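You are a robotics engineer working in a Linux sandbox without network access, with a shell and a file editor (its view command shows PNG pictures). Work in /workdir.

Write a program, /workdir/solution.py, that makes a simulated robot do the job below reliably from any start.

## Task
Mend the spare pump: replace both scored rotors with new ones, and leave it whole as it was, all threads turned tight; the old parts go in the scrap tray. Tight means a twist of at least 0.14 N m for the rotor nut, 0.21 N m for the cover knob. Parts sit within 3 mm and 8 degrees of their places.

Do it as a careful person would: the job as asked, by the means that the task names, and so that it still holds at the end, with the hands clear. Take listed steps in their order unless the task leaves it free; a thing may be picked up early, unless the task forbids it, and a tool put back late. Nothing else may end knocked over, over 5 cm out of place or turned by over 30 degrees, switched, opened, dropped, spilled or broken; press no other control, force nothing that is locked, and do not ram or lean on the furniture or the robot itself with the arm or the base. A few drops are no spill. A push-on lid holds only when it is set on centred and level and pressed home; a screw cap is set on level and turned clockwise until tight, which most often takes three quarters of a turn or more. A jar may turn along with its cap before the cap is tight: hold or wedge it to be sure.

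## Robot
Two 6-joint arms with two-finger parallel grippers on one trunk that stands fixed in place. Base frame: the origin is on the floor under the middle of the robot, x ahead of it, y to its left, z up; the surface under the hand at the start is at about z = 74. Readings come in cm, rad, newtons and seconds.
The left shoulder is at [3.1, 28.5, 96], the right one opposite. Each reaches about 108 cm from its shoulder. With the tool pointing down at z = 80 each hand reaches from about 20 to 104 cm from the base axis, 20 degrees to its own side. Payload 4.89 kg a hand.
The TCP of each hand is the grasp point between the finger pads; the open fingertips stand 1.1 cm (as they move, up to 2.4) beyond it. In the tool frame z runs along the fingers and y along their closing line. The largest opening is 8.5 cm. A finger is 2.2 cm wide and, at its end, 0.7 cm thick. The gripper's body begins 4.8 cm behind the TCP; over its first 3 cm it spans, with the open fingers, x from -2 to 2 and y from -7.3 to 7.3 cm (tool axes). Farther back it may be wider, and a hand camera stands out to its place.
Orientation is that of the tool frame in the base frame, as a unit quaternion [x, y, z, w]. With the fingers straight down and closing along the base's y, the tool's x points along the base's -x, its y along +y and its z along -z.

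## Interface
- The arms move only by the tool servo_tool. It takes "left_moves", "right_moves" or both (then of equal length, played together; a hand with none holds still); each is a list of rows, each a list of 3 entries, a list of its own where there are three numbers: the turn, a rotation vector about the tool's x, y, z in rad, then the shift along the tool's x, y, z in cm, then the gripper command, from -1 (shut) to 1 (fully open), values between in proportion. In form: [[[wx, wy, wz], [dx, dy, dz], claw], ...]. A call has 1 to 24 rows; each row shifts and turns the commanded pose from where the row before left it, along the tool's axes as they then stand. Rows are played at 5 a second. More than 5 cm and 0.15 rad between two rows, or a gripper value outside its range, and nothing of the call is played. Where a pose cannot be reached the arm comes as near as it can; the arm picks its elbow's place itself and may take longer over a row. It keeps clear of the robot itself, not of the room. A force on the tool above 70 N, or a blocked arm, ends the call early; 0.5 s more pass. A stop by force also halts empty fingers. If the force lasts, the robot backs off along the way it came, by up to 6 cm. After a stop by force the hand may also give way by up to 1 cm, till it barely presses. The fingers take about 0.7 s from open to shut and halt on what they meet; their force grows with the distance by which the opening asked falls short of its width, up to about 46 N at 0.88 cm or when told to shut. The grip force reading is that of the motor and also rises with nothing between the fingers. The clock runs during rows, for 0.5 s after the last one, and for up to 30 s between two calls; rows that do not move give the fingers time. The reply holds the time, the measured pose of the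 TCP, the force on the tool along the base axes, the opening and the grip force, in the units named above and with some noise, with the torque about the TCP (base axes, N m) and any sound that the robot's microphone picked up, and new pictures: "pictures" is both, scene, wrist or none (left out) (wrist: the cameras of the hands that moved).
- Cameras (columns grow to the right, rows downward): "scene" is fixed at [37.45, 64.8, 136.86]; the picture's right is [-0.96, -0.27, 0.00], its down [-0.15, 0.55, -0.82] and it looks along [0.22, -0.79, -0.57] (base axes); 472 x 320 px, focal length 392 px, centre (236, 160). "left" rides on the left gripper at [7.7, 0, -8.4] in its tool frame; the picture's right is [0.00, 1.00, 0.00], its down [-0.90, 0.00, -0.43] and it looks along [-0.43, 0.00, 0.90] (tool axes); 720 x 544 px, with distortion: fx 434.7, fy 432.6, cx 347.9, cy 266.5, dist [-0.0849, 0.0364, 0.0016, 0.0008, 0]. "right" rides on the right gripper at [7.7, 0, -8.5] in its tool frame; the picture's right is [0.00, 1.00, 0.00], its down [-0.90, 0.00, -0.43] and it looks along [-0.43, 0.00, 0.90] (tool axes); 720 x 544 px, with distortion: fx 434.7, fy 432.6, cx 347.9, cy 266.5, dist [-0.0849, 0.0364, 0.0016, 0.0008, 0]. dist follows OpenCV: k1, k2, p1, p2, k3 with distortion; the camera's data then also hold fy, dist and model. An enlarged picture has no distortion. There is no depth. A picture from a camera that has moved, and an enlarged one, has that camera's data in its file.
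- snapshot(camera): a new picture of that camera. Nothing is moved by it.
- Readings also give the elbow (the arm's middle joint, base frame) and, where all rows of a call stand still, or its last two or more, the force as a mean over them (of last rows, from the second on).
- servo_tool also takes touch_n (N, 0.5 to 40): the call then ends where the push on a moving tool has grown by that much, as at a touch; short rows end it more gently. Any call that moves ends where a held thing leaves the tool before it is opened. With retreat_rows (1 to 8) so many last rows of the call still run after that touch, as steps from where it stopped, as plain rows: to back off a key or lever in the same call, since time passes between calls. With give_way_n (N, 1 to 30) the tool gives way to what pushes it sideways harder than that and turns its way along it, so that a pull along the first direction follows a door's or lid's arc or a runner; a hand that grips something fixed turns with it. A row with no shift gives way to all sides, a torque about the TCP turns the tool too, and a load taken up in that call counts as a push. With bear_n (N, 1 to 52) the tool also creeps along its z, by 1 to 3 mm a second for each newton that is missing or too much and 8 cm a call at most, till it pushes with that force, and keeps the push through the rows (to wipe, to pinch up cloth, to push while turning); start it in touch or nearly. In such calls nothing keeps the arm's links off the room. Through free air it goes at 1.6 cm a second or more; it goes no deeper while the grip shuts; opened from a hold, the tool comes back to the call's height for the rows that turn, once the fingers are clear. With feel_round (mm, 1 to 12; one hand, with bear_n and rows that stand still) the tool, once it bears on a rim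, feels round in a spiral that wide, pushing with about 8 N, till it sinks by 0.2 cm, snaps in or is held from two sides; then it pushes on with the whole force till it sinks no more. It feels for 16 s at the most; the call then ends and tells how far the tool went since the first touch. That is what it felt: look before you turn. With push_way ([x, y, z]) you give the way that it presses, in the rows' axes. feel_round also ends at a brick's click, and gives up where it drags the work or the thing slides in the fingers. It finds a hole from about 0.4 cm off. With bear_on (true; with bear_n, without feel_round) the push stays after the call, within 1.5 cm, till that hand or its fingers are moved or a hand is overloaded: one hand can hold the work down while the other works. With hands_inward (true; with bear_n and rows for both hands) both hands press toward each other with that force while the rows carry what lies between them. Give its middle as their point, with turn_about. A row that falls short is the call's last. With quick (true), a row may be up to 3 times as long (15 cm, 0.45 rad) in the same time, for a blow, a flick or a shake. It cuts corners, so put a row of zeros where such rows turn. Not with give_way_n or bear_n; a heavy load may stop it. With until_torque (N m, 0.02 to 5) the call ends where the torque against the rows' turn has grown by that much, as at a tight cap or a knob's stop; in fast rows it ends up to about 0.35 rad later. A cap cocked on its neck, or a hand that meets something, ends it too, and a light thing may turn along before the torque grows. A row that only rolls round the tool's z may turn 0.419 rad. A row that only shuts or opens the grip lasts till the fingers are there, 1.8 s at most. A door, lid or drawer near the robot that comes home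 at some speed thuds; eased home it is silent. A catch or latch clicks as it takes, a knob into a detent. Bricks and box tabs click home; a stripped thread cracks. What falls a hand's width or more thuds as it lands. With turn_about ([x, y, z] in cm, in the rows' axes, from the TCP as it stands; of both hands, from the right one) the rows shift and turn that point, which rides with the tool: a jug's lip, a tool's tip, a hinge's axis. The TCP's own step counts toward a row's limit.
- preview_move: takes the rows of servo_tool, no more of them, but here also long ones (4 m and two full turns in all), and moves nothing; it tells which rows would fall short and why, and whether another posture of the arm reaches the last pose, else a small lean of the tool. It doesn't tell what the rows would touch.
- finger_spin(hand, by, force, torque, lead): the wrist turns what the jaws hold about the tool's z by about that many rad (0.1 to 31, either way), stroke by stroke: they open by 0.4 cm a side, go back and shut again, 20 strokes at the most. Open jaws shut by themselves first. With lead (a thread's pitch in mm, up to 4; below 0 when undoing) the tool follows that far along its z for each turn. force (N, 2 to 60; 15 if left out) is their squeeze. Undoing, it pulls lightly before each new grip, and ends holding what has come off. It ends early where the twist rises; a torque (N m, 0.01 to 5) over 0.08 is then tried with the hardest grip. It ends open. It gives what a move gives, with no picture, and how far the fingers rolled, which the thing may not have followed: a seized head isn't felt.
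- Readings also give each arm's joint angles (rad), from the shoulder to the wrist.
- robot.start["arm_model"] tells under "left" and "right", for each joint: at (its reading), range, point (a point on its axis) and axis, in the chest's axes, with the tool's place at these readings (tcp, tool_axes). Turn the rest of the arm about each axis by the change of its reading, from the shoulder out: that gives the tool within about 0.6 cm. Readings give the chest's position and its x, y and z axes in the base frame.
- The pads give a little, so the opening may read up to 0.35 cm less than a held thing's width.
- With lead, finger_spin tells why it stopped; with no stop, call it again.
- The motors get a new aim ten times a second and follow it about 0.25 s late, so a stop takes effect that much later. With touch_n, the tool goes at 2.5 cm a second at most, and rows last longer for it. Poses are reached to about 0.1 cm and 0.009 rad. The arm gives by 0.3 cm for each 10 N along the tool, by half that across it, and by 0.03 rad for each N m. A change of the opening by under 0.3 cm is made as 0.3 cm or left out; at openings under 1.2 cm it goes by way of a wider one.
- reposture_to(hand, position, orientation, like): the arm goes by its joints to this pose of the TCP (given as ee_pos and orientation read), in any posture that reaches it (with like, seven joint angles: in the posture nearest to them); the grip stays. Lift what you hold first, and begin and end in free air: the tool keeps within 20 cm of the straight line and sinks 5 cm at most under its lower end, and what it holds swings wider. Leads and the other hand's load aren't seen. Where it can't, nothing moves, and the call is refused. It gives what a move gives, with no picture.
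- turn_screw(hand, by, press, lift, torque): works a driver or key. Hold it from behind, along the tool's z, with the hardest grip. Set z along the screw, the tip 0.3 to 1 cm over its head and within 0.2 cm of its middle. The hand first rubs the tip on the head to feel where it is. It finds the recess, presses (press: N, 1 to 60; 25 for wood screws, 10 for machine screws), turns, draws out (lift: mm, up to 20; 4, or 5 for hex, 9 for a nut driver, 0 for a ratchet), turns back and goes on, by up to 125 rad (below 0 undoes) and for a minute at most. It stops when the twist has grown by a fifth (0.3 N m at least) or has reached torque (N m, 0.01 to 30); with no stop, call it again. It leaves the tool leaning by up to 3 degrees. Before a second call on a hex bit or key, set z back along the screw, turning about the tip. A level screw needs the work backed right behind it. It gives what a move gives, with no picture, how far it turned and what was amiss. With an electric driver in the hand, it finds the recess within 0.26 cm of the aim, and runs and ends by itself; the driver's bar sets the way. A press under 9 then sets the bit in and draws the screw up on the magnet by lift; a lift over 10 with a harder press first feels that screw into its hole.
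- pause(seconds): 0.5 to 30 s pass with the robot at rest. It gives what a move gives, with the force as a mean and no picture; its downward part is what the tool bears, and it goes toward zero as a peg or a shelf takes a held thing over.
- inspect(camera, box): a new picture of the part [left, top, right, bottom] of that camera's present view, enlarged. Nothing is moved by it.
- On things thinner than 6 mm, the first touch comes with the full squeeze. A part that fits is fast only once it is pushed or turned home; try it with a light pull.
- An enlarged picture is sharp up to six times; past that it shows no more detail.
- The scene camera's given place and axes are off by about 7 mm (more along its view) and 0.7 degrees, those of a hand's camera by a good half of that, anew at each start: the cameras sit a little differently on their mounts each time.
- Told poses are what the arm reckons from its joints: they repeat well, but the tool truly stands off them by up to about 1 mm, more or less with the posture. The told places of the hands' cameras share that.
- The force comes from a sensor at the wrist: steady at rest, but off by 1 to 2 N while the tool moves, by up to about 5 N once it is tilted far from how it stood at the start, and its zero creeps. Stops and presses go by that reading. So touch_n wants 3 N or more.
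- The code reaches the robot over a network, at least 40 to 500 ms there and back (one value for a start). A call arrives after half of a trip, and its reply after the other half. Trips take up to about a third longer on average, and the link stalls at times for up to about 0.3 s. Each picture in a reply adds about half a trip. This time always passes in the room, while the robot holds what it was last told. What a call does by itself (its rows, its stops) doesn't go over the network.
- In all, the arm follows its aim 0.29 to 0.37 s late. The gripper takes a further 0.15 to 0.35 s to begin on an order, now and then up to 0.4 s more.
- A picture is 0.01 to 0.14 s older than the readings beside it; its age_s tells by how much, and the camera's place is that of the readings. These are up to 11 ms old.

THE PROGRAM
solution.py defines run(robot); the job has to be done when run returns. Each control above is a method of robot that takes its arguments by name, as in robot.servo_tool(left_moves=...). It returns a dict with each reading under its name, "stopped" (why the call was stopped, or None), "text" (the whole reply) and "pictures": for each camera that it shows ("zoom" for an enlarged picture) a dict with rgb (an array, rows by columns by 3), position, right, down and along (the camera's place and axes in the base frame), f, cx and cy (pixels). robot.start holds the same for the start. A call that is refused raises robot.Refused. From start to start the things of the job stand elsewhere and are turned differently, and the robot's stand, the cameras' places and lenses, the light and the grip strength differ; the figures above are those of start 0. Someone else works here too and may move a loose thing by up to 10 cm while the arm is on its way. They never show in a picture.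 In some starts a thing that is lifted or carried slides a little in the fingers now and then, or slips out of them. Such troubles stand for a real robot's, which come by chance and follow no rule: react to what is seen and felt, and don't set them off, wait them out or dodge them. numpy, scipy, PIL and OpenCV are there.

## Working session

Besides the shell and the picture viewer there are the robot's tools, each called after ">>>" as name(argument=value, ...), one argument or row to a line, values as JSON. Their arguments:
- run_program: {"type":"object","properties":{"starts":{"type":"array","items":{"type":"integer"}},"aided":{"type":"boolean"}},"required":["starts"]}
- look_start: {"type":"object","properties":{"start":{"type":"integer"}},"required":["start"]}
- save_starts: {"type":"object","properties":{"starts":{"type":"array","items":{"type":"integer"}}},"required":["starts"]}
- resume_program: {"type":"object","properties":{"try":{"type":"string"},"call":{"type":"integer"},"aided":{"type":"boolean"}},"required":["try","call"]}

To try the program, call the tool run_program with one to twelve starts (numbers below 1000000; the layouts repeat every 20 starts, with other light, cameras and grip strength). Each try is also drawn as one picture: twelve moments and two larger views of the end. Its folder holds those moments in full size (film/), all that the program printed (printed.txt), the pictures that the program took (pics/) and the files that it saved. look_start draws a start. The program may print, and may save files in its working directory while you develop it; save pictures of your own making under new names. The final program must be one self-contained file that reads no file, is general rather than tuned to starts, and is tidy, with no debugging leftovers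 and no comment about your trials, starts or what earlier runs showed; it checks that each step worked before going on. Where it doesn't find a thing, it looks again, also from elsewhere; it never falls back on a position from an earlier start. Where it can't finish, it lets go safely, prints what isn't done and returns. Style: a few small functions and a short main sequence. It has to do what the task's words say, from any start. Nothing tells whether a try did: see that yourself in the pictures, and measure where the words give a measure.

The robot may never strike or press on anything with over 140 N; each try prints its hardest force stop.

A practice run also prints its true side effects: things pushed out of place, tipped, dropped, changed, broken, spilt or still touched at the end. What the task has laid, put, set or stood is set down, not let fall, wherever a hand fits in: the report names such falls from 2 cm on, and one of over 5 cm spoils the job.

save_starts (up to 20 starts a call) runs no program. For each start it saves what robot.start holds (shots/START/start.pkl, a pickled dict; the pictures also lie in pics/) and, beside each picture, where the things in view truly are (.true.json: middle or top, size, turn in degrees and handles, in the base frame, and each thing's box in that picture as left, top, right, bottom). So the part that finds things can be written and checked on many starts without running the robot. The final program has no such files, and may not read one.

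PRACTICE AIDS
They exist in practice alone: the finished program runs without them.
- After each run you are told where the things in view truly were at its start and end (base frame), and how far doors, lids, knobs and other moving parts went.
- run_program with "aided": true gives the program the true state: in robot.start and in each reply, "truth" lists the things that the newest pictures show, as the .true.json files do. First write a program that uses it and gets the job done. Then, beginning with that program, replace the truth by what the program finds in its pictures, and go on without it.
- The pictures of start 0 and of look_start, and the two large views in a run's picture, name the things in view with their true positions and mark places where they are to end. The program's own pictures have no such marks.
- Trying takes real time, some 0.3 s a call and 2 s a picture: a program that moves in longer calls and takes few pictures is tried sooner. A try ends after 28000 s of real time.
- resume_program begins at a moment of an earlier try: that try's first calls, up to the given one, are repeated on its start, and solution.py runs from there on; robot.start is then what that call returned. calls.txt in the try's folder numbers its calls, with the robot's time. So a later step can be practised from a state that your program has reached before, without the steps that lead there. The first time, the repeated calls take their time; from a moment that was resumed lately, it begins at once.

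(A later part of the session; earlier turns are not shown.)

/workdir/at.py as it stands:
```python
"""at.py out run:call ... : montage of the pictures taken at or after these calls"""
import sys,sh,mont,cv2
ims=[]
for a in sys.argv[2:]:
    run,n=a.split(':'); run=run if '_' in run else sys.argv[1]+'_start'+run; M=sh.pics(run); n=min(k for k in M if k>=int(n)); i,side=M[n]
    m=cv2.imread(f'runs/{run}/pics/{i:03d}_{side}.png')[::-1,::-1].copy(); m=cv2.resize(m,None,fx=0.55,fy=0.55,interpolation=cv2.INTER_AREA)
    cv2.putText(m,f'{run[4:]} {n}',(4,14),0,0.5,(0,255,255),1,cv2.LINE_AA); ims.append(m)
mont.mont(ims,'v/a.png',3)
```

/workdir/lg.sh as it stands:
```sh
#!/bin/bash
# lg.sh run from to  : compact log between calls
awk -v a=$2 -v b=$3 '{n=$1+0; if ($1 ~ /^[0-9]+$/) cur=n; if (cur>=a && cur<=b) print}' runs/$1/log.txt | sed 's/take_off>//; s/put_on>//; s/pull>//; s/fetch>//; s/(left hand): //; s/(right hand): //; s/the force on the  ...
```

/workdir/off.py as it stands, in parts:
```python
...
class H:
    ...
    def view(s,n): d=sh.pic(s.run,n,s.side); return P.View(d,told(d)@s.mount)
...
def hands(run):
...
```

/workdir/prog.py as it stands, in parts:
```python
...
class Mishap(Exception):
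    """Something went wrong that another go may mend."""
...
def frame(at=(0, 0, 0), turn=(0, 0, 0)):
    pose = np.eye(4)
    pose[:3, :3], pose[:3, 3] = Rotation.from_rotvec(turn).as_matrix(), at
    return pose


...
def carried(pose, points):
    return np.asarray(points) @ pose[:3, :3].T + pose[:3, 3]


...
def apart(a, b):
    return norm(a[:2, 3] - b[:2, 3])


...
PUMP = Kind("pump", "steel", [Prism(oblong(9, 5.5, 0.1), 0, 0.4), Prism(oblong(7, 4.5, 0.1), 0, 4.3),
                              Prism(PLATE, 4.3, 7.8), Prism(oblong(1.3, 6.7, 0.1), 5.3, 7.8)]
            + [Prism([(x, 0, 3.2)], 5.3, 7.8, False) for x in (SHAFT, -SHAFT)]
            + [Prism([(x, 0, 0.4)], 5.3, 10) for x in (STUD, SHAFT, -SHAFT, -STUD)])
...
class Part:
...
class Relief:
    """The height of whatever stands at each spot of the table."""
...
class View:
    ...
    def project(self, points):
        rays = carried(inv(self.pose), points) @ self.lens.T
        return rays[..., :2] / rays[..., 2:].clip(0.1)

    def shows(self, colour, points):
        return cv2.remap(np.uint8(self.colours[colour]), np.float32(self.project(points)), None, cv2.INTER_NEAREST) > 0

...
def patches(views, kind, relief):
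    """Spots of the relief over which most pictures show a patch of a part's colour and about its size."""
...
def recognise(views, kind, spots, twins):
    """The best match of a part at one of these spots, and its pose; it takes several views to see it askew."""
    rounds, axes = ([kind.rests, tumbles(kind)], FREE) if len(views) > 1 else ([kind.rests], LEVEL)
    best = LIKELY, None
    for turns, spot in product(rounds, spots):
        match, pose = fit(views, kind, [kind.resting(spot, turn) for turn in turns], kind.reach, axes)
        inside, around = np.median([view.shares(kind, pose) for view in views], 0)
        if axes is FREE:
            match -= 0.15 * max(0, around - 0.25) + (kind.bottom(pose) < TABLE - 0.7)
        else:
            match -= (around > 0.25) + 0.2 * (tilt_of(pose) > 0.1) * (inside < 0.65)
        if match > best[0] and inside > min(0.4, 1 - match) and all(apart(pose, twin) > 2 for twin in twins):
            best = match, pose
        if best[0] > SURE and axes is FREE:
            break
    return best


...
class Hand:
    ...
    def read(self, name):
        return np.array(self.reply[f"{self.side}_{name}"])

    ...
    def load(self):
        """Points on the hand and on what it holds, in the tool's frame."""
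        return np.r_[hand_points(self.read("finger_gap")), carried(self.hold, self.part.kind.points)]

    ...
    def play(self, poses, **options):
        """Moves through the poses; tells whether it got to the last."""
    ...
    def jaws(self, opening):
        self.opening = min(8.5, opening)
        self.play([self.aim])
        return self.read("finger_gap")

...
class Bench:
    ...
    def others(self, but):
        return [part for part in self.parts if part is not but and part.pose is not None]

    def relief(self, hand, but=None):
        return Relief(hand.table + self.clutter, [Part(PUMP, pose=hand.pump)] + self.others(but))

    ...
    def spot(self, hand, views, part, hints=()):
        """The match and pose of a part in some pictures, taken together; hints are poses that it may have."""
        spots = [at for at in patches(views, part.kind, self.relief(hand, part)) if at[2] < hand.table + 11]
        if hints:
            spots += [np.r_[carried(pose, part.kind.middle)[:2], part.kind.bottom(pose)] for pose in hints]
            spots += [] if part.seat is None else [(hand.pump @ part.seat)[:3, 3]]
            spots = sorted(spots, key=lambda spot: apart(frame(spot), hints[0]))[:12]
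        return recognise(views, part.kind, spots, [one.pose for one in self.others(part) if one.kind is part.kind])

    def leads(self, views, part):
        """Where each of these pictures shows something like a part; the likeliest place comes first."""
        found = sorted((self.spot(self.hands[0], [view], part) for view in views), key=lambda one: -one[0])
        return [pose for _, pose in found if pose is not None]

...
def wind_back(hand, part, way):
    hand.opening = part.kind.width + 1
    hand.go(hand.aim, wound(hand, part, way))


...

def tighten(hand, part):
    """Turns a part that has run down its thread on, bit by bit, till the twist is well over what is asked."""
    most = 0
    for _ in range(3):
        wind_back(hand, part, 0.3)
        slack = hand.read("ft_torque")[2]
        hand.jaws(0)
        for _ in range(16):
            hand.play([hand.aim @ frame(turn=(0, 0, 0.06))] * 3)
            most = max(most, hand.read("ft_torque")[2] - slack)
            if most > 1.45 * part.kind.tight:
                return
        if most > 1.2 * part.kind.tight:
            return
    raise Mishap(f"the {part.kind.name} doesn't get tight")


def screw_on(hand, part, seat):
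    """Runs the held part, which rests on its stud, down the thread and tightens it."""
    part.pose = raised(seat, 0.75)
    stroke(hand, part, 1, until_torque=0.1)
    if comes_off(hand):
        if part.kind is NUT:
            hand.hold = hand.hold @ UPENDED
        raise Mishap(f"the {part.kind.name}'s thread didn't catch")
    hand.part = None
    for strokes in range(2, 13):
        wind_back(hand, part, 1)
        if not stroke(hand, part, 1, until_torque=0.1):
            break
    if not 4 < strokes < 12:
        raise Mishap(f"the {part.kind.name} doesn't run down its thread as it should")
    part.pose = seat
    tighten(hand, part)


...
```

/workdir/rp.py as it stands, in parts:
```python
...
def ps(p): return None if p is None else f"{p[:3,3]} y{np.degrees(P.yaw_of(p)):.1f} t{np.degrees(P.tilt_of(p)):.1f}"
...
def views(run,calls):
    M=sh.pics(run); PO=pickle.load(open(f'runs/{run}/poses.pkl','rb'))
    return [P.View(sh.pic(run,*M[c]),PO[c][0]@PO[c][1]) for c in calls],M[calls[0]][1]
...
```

```bash
cd /workdir && for s in 0 7; do grep -v "^ one" runs/027_start$s/exp.txt | cut -c1-420; grep "^ one" runs/027_start$s/exp.txt | awk '{printf "%s/%s ",$3,$4}'; echo; done
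```

```text
== left open -90.0 [0.0, 0.0, 0.01]
shut -90.0 [-0.02, 0.03, 0.02]
 back -67.0
 spin 0.05 -89.0 the twist at the wrist rose to the torque asked for ['fingers rolled: 0.279', 'strokes: 2']
 spin 0.14 -93.0 the twist at the wrist rose to the torque asked for ['fingers rolled: 0.0', 'strokes: 2']
 spin 0.21 -98.0 the twist at the wrist rose to the torque asked for ['fingers rolled: 0.0', 'strokes: 2']
 spin 0.21 -99.0 the twist at the wrist rose to the torque asked for ['fingers rolled: 0.0', 'strokes: 2']
 spin 0.26 -98.0 the twist at the wrist rose to the torque asked for ['fingers rolled: 0.0', 'strokes: 2']
 spin 0.32 -100.0 the twist at the wrist rose to the torque asked for ['fingers rolled: 0.0', 'strokes: 2']
 spin 0.45 -105.0 None ['fingers rolled: 1.501', 'strokes: 2']
== right open -90.0 [0.04, 0.03, 0.04]
shut -90.0 [0.15, 0.08, 0.06]
 back -67.0
 seat -90.0
 run 0.03 8 0.43 -101.0
 run 0.03 8 0.47 -102.0
 run 0.06 8 0.49 -102.0
 run 0.12 4 0.47 -102.0
 run 0.24 3 0.4 -103.0
 run 0.4 2 0.43 -105.0
zero [0.05, 0.04, 0.05]
0.41/-105.0 0.52/-105.0 0.36/-105.0 0.44/-105.0 0.5/-106.0 0.41/-106.0 0.38/-106.0 0.39/-106.0 0.41/-106.0 0.36/-106.0 0.51/-107.0 0.41/-107.0 0.44/-107.0 0.34/-107.0 0.52/-107.0 0.42/-107.0 
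== left open -90.0 [0.0, 0.0, 0.0]
shut -90.0 [0.08, -0.04, -0.09]
 back -67.0
 spin 0.05 -89.0 the twist at the wrist rose to the torque asked for ['fingers rolled: 0.14', 'strokes: 2']
 spin 0.14 -94.0 the twist at the wrist rose to the torque asked for ['fingers rolled: 0.0', 'strokes: 2']
 spin 0.21 -98.0 the twist at the wrist rose to the torque asked for ['fingers rolled: 0.0', 'strokes: 2']
 spin 0.21 -98.0 the twist at the wrist rose to the torque asked for ['fingers rolled: 0.0', 'strokes: 2']
 spin 0.26 -98.0 the twist at the wrist rose to the torque asked for ['fingers rolled: 0.0', 'strokes: 2']
 spin 0.32 -99.0 the twist at the wrist rose to the torque asked for ['fingers rolled: 0.0', 'strokes: 2']
 spin 0.45 -104.0 None ['fingers rolled: 1.501', 'strokes: 3']
== right open -90.0 [0.0, 0.0, 0.0]
shut -90.0 [0.1, -0.1, -0.09]
 back -67.0
 seat -89.0
 run 0.03 8 0.41 -100.0
 run 0.03 8 0.39 -102.0
 run 0.06 8 0.46 -102.0
 run 0.12 4 0.43 -102.0
 run 0.24 3 0.29 -104.0
 run 0.4 2 0.36 -105.0
zero [-0.01, -0.01, -0.01]
0.42/-105.0 0.39/-105.0 0.32/-105.0 0.39/-105.0 0.46/-105.0 0.28/-106.0 0.38/-106.0 0.41/-106.0 0.37/-106.0 0.32/-106.0 0.42/-106.0 0.42/-107.0 0.39/-107.0 0.32/-107.0 0.41/-107.0 0.43/-107.0 
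```

```bash
cd /workdir && python - <<'EOF'
s=open('prog.py').read()
a=s.index('def tighten('); b=s.index('def screw_on(')
s=s[:a]+'''def tighten(hand, part):
    """Turns a part that has run down its thread on, slowly, till the twist stays well over what is asked."""
    wind_back(hand, part, 0.5)
    slack, twists = hand.read("ft_torque")[2], []
    hand.jaws(0)
    for _ in range(12):
        hand.play([hand.aim @ frame(turn=(0, 0, turn)) for turn in np.linspace(0.03, 0.24, 8)])
        twists.append(hand.read("ft_torque")[2] - slack)
        if len(twists) > 3 and np.mean(twists[-3:]) > 1.6 * part.kind.tight:   # single readings chatter
            return
    if np.mean(twists[-6:]) < 1.15 * part.kind.tight:
        raise Mishap(f"the {part.kind.name} doesn't get tight")


'''+s[b:]
open('prog.py','w').write(s)
EOF
cat runs/017_*/printed.txt runs/018_*/printed.txt | grep -o "\(cover knob\|rotor nut\|new rotor\|scored rotor\|cover\)\(~\| slipped\)" | sed 's/~//; s/ slipped//' | sort | uniq -c; ./lg.sh 025_start5 219 275 150 | grep "fit\|snapshot" | cut -c1-125 | head -60; python at.py 025 5:222 5:229 5:231 5:233 5:245 5:247
```

```text
      2 cover
      3 cover knob
      6 new rotor
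      6 rotor nut
      1 scored rotor
223 484.2 snapshot {'camera': 'left'} find>examine>look
 fit1 rotor nut 0.47 c[0.34 0. ] [69.21 15.2 79.62] y149.5 t90.0 | d[-1.25 1.13 4.52] dy0 T90
225 486.8 snapshot {'camera': 'left'} find>examine>look
227 490.1 snapshot {'camera': 'left'} find>examine>look
 fit3 rotor nut 0.33 c[0. 0.] [83.2 2.24 82.38] y-158.1 t93.4 | d[ 12.7 -12.41 7.24] dy0 T90
 fit3 rotor nut 0.34 c[0. 0.] [83.17 2.28 82.41] y169.7 t93.5 | d[ 12.67 -12.37 7.28] dy0 T90
229 502.3 snapshot {'camera': 'left'} find>survey>look
231 504.6 snapshot {'camera': 'left'} find>survey>look
233 506.8 snapshot {'camera': 'left'} find>survey>look
236 512.1 snapshot {'camera': 'right'} find>survey>look
238 514.4 snapshot {'camera': 'right'} find>survey>look
240 516.5 snapshot {'camera': 'right'} find>survey>look
 fit1 rotor nut 0.60 c[0.34 0. ] [68.56 14.4 79.62] y149.6 t90.0 | d[-1.9 0.32 4.52] dy0 T90
 fit1 rotor nut 0.53 c[0.88 0.14] [84.58 -6.82 74.43] y-2.3 t0.0 | d[ 3.08 -5.02 -8.52] dy0 T0
 fit1 rotor nut 0.63 c[0.89 0.05] [82.93 -3.92 79.33] y3.4 t0.0 | d[ 1.43 -2.12 -3.62] dy0 T0
 fit1 rotor nut 0.69 c[0.78 0. ] [81.24 -0.73 84.23] y0.2 t0.0 | d[-0.26 1.07 1.28] dy0 T0
 fit1 rotor nut 0.70 c[0.36 0. ] [70.54 14.89 79.62] y148.7 t90.0 | d[0.09 0.83 4.52] dy0 T90
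 fit1 rotor nut 0.48 c[0.82 0.18] [86.12 -3.57 74.43] y2.3 t0.0 | d[ 4.62 -1.77 -8.52] dy0 T0
 fit1 rotor nut 0.63 c[0.74 0. ] [80.98 -1.4 84.23] y-3.5 t0.0 | d[-0.52 0.4 1.28] dy0 T0
 fit1 rotor nut 0.67 c[0.84 0.01] [82.22 -1.9 81.73] y-4.8 t0.0 | d[ 0.72 -0.1 -1.22] dy0 T0
 fit1 rotor nut 0.59 c[0.45 0. ] [70.05 12.92 79.62] y149.9 t90.0 | d[-0.42 -1.15 4.52] dy0 T90
 fit1 rotor nut 0.66 c[0.7 0. ] [80.76 -1.88 84.23] y1.0 t0.0 | d[-0.74 -0.08 1.28] dy0 T0
 fit1 rotor nut 0.49 c[0.82 0.16] [85.96 -0.85 74.43] y3.8 t0.0 | d[ 4.46 0.95 -8.52] dy0 T0
 fit1 rotor nut 0.67 c[0.81 0.01] [81.97 -1.67 81.73] y-3.9 t0.0 | d[ 0.47 0.13 -1.22] dy0 T0
242 519.6 snapshot {'camera': 'right'} find>examine>look
 fit1 rotor nut 0.53 c[0.64 0. ] [80.96 -2. 84.23] y1.9 t0.0 | d[-0.54 -0.2 1.28] dy0 T0
244 522.3 snapshot {'camera': 'right'} find>examine>look
246 525.6 snapshot {'camera': 'right'} find>examine>look
 fit3 rotor nut 0.43 c[0.11 0.07] [81.31 -3.55 80.81] y-98.9 t91.5 | d[-0.29 -2.39 -2.81] dy0 T0
 fit3 rotor nut 0.69 c[0.74 0.01] [81.47 -1.71 82.83] y-8.8 t0.6 | d[-0.02 0.08 -0.12] dy0 T0
 fit3 rotor nut 0.43 c[0. 0.01] [81.64 2.53 81.24] y5.6 t6.9 | d[ 0.11 4.4 -1.72] dy0 T0
 fit3 rotor nut 0.45 c[0.11 0.08] [81.99 -3.23 81.25] y104.6 t107.4 | d[ 0.66 -2.02 -2.54] dy0 T0
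 fit3 rotor nut 0.69 c[0.75 0. ] [81.47 -1.71 82.83] y33.5 t0.7 | d[-0.03 0.08 -0.12] dy0 T0
 fit3 rotor nut 0.43 c[0. 0.01] [82.04 2.56 81.32] y-44.1 t17.3 | d[ 0.36 4.42 -1.66] dy0 T0
249 544.0 snapshot {'camera': 'left'} find>survey>look
251 546.3 snapshot {'camera': 'left'} find>survey>look
253 548.5 snapshot {'camera': 'left'} find>survey>look
256 553.3 snapshot {'camera': 'right'} find>survey>look
258 555.7 snapshot {'camera': 'right'} find>survey>look
260 557.8 snapshot {'camera': 'right'} find>survey>look
 fit1 rotor nut 0.61 c[0.32 0. ] [68.71 14.9 79.62] y147.2 t90.0 | d[-1.74 0.85 4.52] dy0 T90
 fit1 rotor nut 0.57 c[0.86 0.07] [83.12 -4.31 79.33] y4.0 t0.0 | d[ 1.62 -2.51 -3.62] dy0 T0
 fit1 rotor nut 0.62 c[0.78 0.01] [81.22 -0.51 84.23] y-1.3 t0.0 | d[-0.28 1.29 1.28] dy0 T0
 fit1 rotor nut 0.62 c[0.78 0.01] [81.22 -0.51 84.23] y-2.1 t0.0 | d[-0.28 1.29 1.28] dy0 T0
 fit1 rotor nut 0.66 c[0.36 0. ] [69.42 16.05 79.62] y-28.7 t90.0 | d[0.09 1.34 4.52] dy0 T90
 fit1 rotor nut 0.47 c[0.8 0.18] [86.28 -4.96 74.43] y-1.0 t0.0 | d[ 4.78 -3.16 -8.52] dy0 T0
 fit1 rotor nut 0.66 c[0.84 0.01] [82.26 -2.15 81.73] y6.0 t0.0 | d[ 0.76 -0.35 -1.22] dy0 T0
 fit1 rotor nut 0.64 c[0.73 0. ] [81.04 -1.23 84.23] y-4.2 t0.0 | d[-0.46 0.57 1.28] dy0 T0
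 fit1 rotor nut 0.65 c[0.47 0. ] [69.01 14.08 79.62] y-30.8 t90.0 | d[-0.33 -0.66 4.52] dy0 T90
 fit1 rotor nut 0.66 c[0.77 0.02] [80.79 -2.78 84.23] y-1.1 t0.0 | d[-0.71 -0.98 1.28] dy0 T0
 fit1 rotor nut 0.60 c[0.86 0.08] [82.5 0.84 79.33] y-5.3 t0.0 | d[ 1. 2.64 -3.62] dy0 T0
 fit1 rotor nut 0.62 c[0.71 0. ] [80.75 -2.09 84.23] y-4.8 t0.0 | d[-0.75 -0.29 1.28] dy0 T0
 fit1 rotor nut 0.63 c[0.81 0.01] [81.97 -1.37 81.73] y2.6 t0.0 | d[ 0.47 0.43 -1.22] dy0 T0
263 564.0 snapshot {'camera': 'left'} find>survey>look
265 566.4 snapshot {'camera': 'left'} find>survey>look
267 568.5 snapshot {'camera': 'left'} find>survey>look
270 574.2 snapshot {'camera': 'right'} find>survey>look
272 576.5 snapshot {'camera': 'right'} find>survey>look
274 578.6 snapshot {'camera': 'right'} find>survey>look
 fit1 rotor nut 0.61 c[0.36 0. ] [68.53 13.99 79.62] y144.9 t90.0 | d[-1.9 -0.03 4.52] dy0 T90
```

View /workdir/v/a.png

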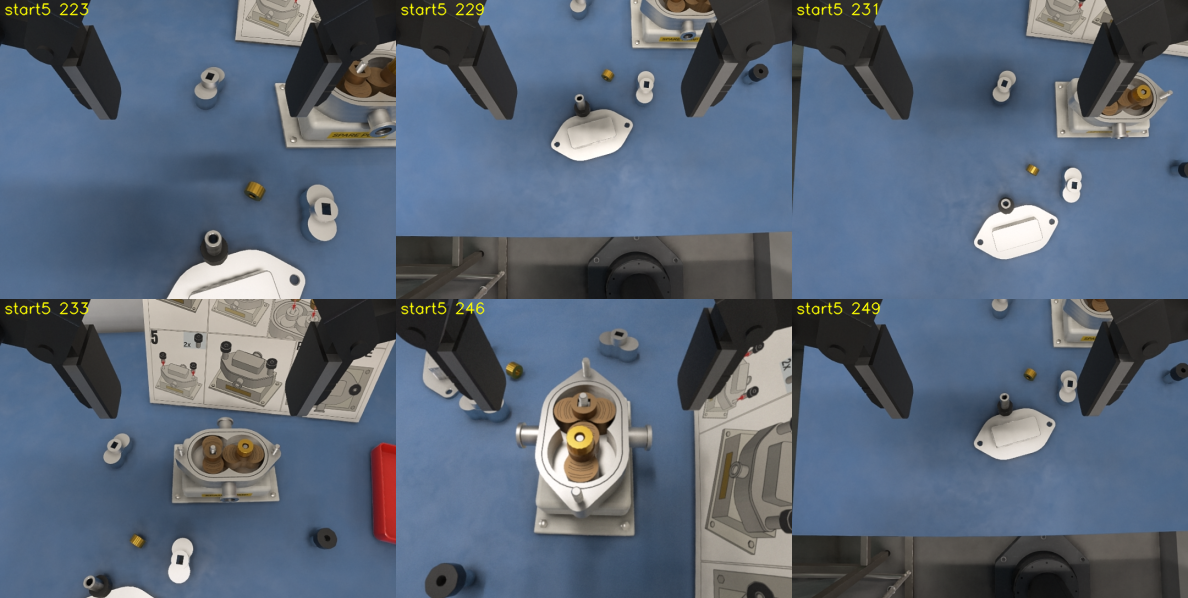

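```bash
cd /workdir && python - <<'EOF'
s=open('prog.py').read()
def rep(a,b):
    global s
    assert s.count(a)==1,(s.count(a),a)
    s=s.replace(a,b)
rep('''        spots = [at for at in patches(views, part.kind, self.relief(hand, part)) if at[2] < hand.table + 11]
''','''        fixed = Relief(hand.table, [Part(PUMP, pose=hand.pump)] + [one for one in self.others(part) if one.seated])
        spots = patches(views, part.kind, self.relief(hand, part)) + patches(views, part.kind, fixed)
        spots = [at for at in np.unique(np.reshape(spots, (-1, 3)), axis=0) if at[2] < hand.table + 11]
''')
rep('''        if match > best[0] and inside > min(0.4, 1 - match) and all(apart(pose, twin) > 2 for twin in twins):
''','''        taken = any(all(view.gap(kind, pose, twin) < 25 for view in views) for twin in twins)
        if match > best[0] and inside > min(0.4, 1 - match) and not taken:
''')
rep('''    def shows(self, colour, points):
''','''    def gap(self, kind, pose, other):
        """How many pixels lie between two poses of a part."""
        return norm(self.project(carried(pose, kind.middle)) - self.project(carried(other, kind.middle)))

    def shows(self, colour, points):
''')
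open('prog.py','w').write(s)
EOF
cat > t46.py <<'EOF'
from rp import *
run='025_start5'
b,part,T=load(run,223); h=b.hands[0]
vs,_=views(run,[223,225,227]); m,p=b.spot(h,vs[:1],part); print(m,ps(p))
m,p=b.spot(h,vs,part,[part.pose]+([] if p is None else [p])); print(m,ps(p))
vs,_=views(run,[229,231,233,236,238,240]); print([ps(p) for p in b.leads(vs,part)])
EOF
python t46.py; ./lg.sh 025_start10 441 512 210 | grep -v " fit\|snapshot\|find>\|look>" | sed 's/e\[[^]]*\]//' | cut -c1-170 | grep -B7 -A3 "blocked" | head -44
```

```text
0.4992234400108842 [70.59 14.04 75.12] y146.9 t90.0
0.7070625323598406 [70.52 14.1  75.38] y148.0 t91.2
['[70.46 14.15 75.12] y147.4 t90.0', '[70.61 14.18 75.12] y149.1 t90.0', '[69.48 14.89 75.12] y-31.5 t90.0']
462 993.4 r set_down>carry>go x3 [59.99 -3.15 78.97] y20.3 t35.6  F[2.1 0.3 0.2] Tz0.02 g2.21 w0.07 
463 994.7 r park>set_down>carry x3 [ 60.47 -10.3 79.03] y13.9 t28.0  F[1.7 0.3 0. ] Tz0.01 g2.21 w0.08 
464 996.2 r set_down>carry>go x4 [ 60.5 -10.27 82.03] y13.9 t28.0  F[ 1.7 0.2 -0.2] Tz0.0 g2.21 w0.08 
465 998.3 r park>set_down>carry x7 [ 61.74 -26.85 82.03] y-2.7 t10.2  F[0.8 0.6 0.2] Tz-0.02 g2.21 w0.07 
466 999.6 r set_down>carry>go x3 [ 61.72 -26.87 80.09] y-2.7 t10.2  F[0.5 0.1 0.4] Tz0.0 g2.21 w0.07 
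467 1000.5 r park>set_down>carry x1 [ 61.85 -29.23 80.04] y-4.8 t7.6  F[ 0.9 0.3 -0.2] Tz-0.01 g2.21 w0.07 
468 1001.6 r set_down>carry>go x2 [ 61.88 -29.21 79.08] y-4.8 t7.6  F[ 0.5 0. -0.1] Tz-0.01 g2.21 w0.07 
469 1004.9 r park>set_down>carry x12 [ 62.32 -36.06 79.14] y-84.5 t37.4  F[ 1.2 0.2 -0.8] Tz0.11 g2.21 w0.99 12 the arm was blocked (forearm on something outside); the co
## [469 1005s] Mishap: the right arm was stopped: stopped in row 12 the arm was blocked (forearm on something outside); the commanded pose is now the measured one.
470 1006.0 r set_down>carry>go x2 [ 62.3 -36.09 78.01] y-84.5 t37.4  F[ 1.1 1. -0.4] Tz0.11 g2.21 w0.99 ['the right forearm leant on something, up to 25 N', 'stops so far
471 1007.1 r park>set_down>carry x2 [ 61.87 -31.28 77.94] y-84.6 t40.0  F[ 1.3 0. -0.6] Tz0.12 g2.21 w1.05 ['the right forearm leant on something, up to 9 N', 'stops so f
472 1008.2 r set_down>carry>go x2 [ 61.84 -31.28 78.95] y-84.6 t40.0  F[ 1.6 0.2 -0.8] Tz0.14 g2.21 w1.05 ['stops so far: 1']
--
502 1056.1 r set_down>carry>go x2 [ 61.3 -23.46 80.97] y-84.3 t21.6  F[ 0.8 0.3 -0.5] Tz0.08 g2.18 w1.39 ['stops so far: 1']
503 1057.0 r park>set_down>carry x1 [ 61.46 -25.88 81.06] y-84.7 t28.4  F[ 1.3 0.5 -0.7] Tz0.11 g2.18 w1.29 ['stops so far: 1']
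504 1058.1 r set_down>carry>go x2 [ 61.46 -25.89 79.99] y-84.8 t28.3  F[ 1. 0.5 -0.4] Tz0.09 g2.18 w1.29 ['stops so far: 1']
505 1058.9 r park>set_down>carry x1 [ 61.76 -28.35 80.04] y-84.6 t34.6  F[ 1.4 0.9 -1. ] Tz0.14 g2.18 w1.18 ['stops so far: 1']
506 1060.0 r set_down>carry>go x2 [ 61.75 -28.33 78.98] y-84.7 t34.7  F[ 1.3 0.6 -0.2] Tz0.13 g2.18 w1.17 ['stops so far: 1']
507 1060.9 r park>set_down>carry x1 [ 61.93 -30.87 79.03] y-84.6 t41.2  F[ 2. 0.6 -0.6] Tz0.21 g2.18 w1.05 ['stops so far: 1']
508 1062.0 r set_down>carry>go x2 [ 61.93 -30.79 77.97] y-84.5 t41.1  F[ 1.5 0.4 -0.3] Tz0.15 g2.18 w1.05 ['stops so far: 1']
509 1063.9 r park>set_down>carry x2 [ 61.88 -31.57 78.08] y-84.3 t47.5  F[ 1.5 0.3 -0.5] Tz0.18 g2.18 w0.94 2 the arm was blocked (forearm on something outside); the comm
## [509 1064s] Mishap: the right arm was stopped: stopped in row 2 the arm was blocked (forearm on something outside); the commanded pose is now the measured one.
510 1065.0 r set_down>carry>go x2 [ 61.9 -31.58 77.96] y-84.3 t47.5  F[ 1.2 0.2 -0.4] Tz0.13 g2.18 w0.94 ['hardest press of base, trunk or arm so far: 34 N', 'stops so fa
511 1065.9 r park>set_down>carry x1 [ 61.65 -29.26 78.04] y-84.4 t47.9  F[ 1.3 0.2 -0.5] Tz0.15 g2.18 w0.98 ['hardest press of base, trunk or arm so far: 34 N', 'stops so
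512 1067.0 r set_down>carry>go x2 [ 61.65 -29.26 79.04] y-84.2 t47.9  F[ 1.7 0.6 -1. ] Tz0.19 g2.18 w0.98 ['hardest press of base, trunk or arm so far: 34 N', 'stops so f
```

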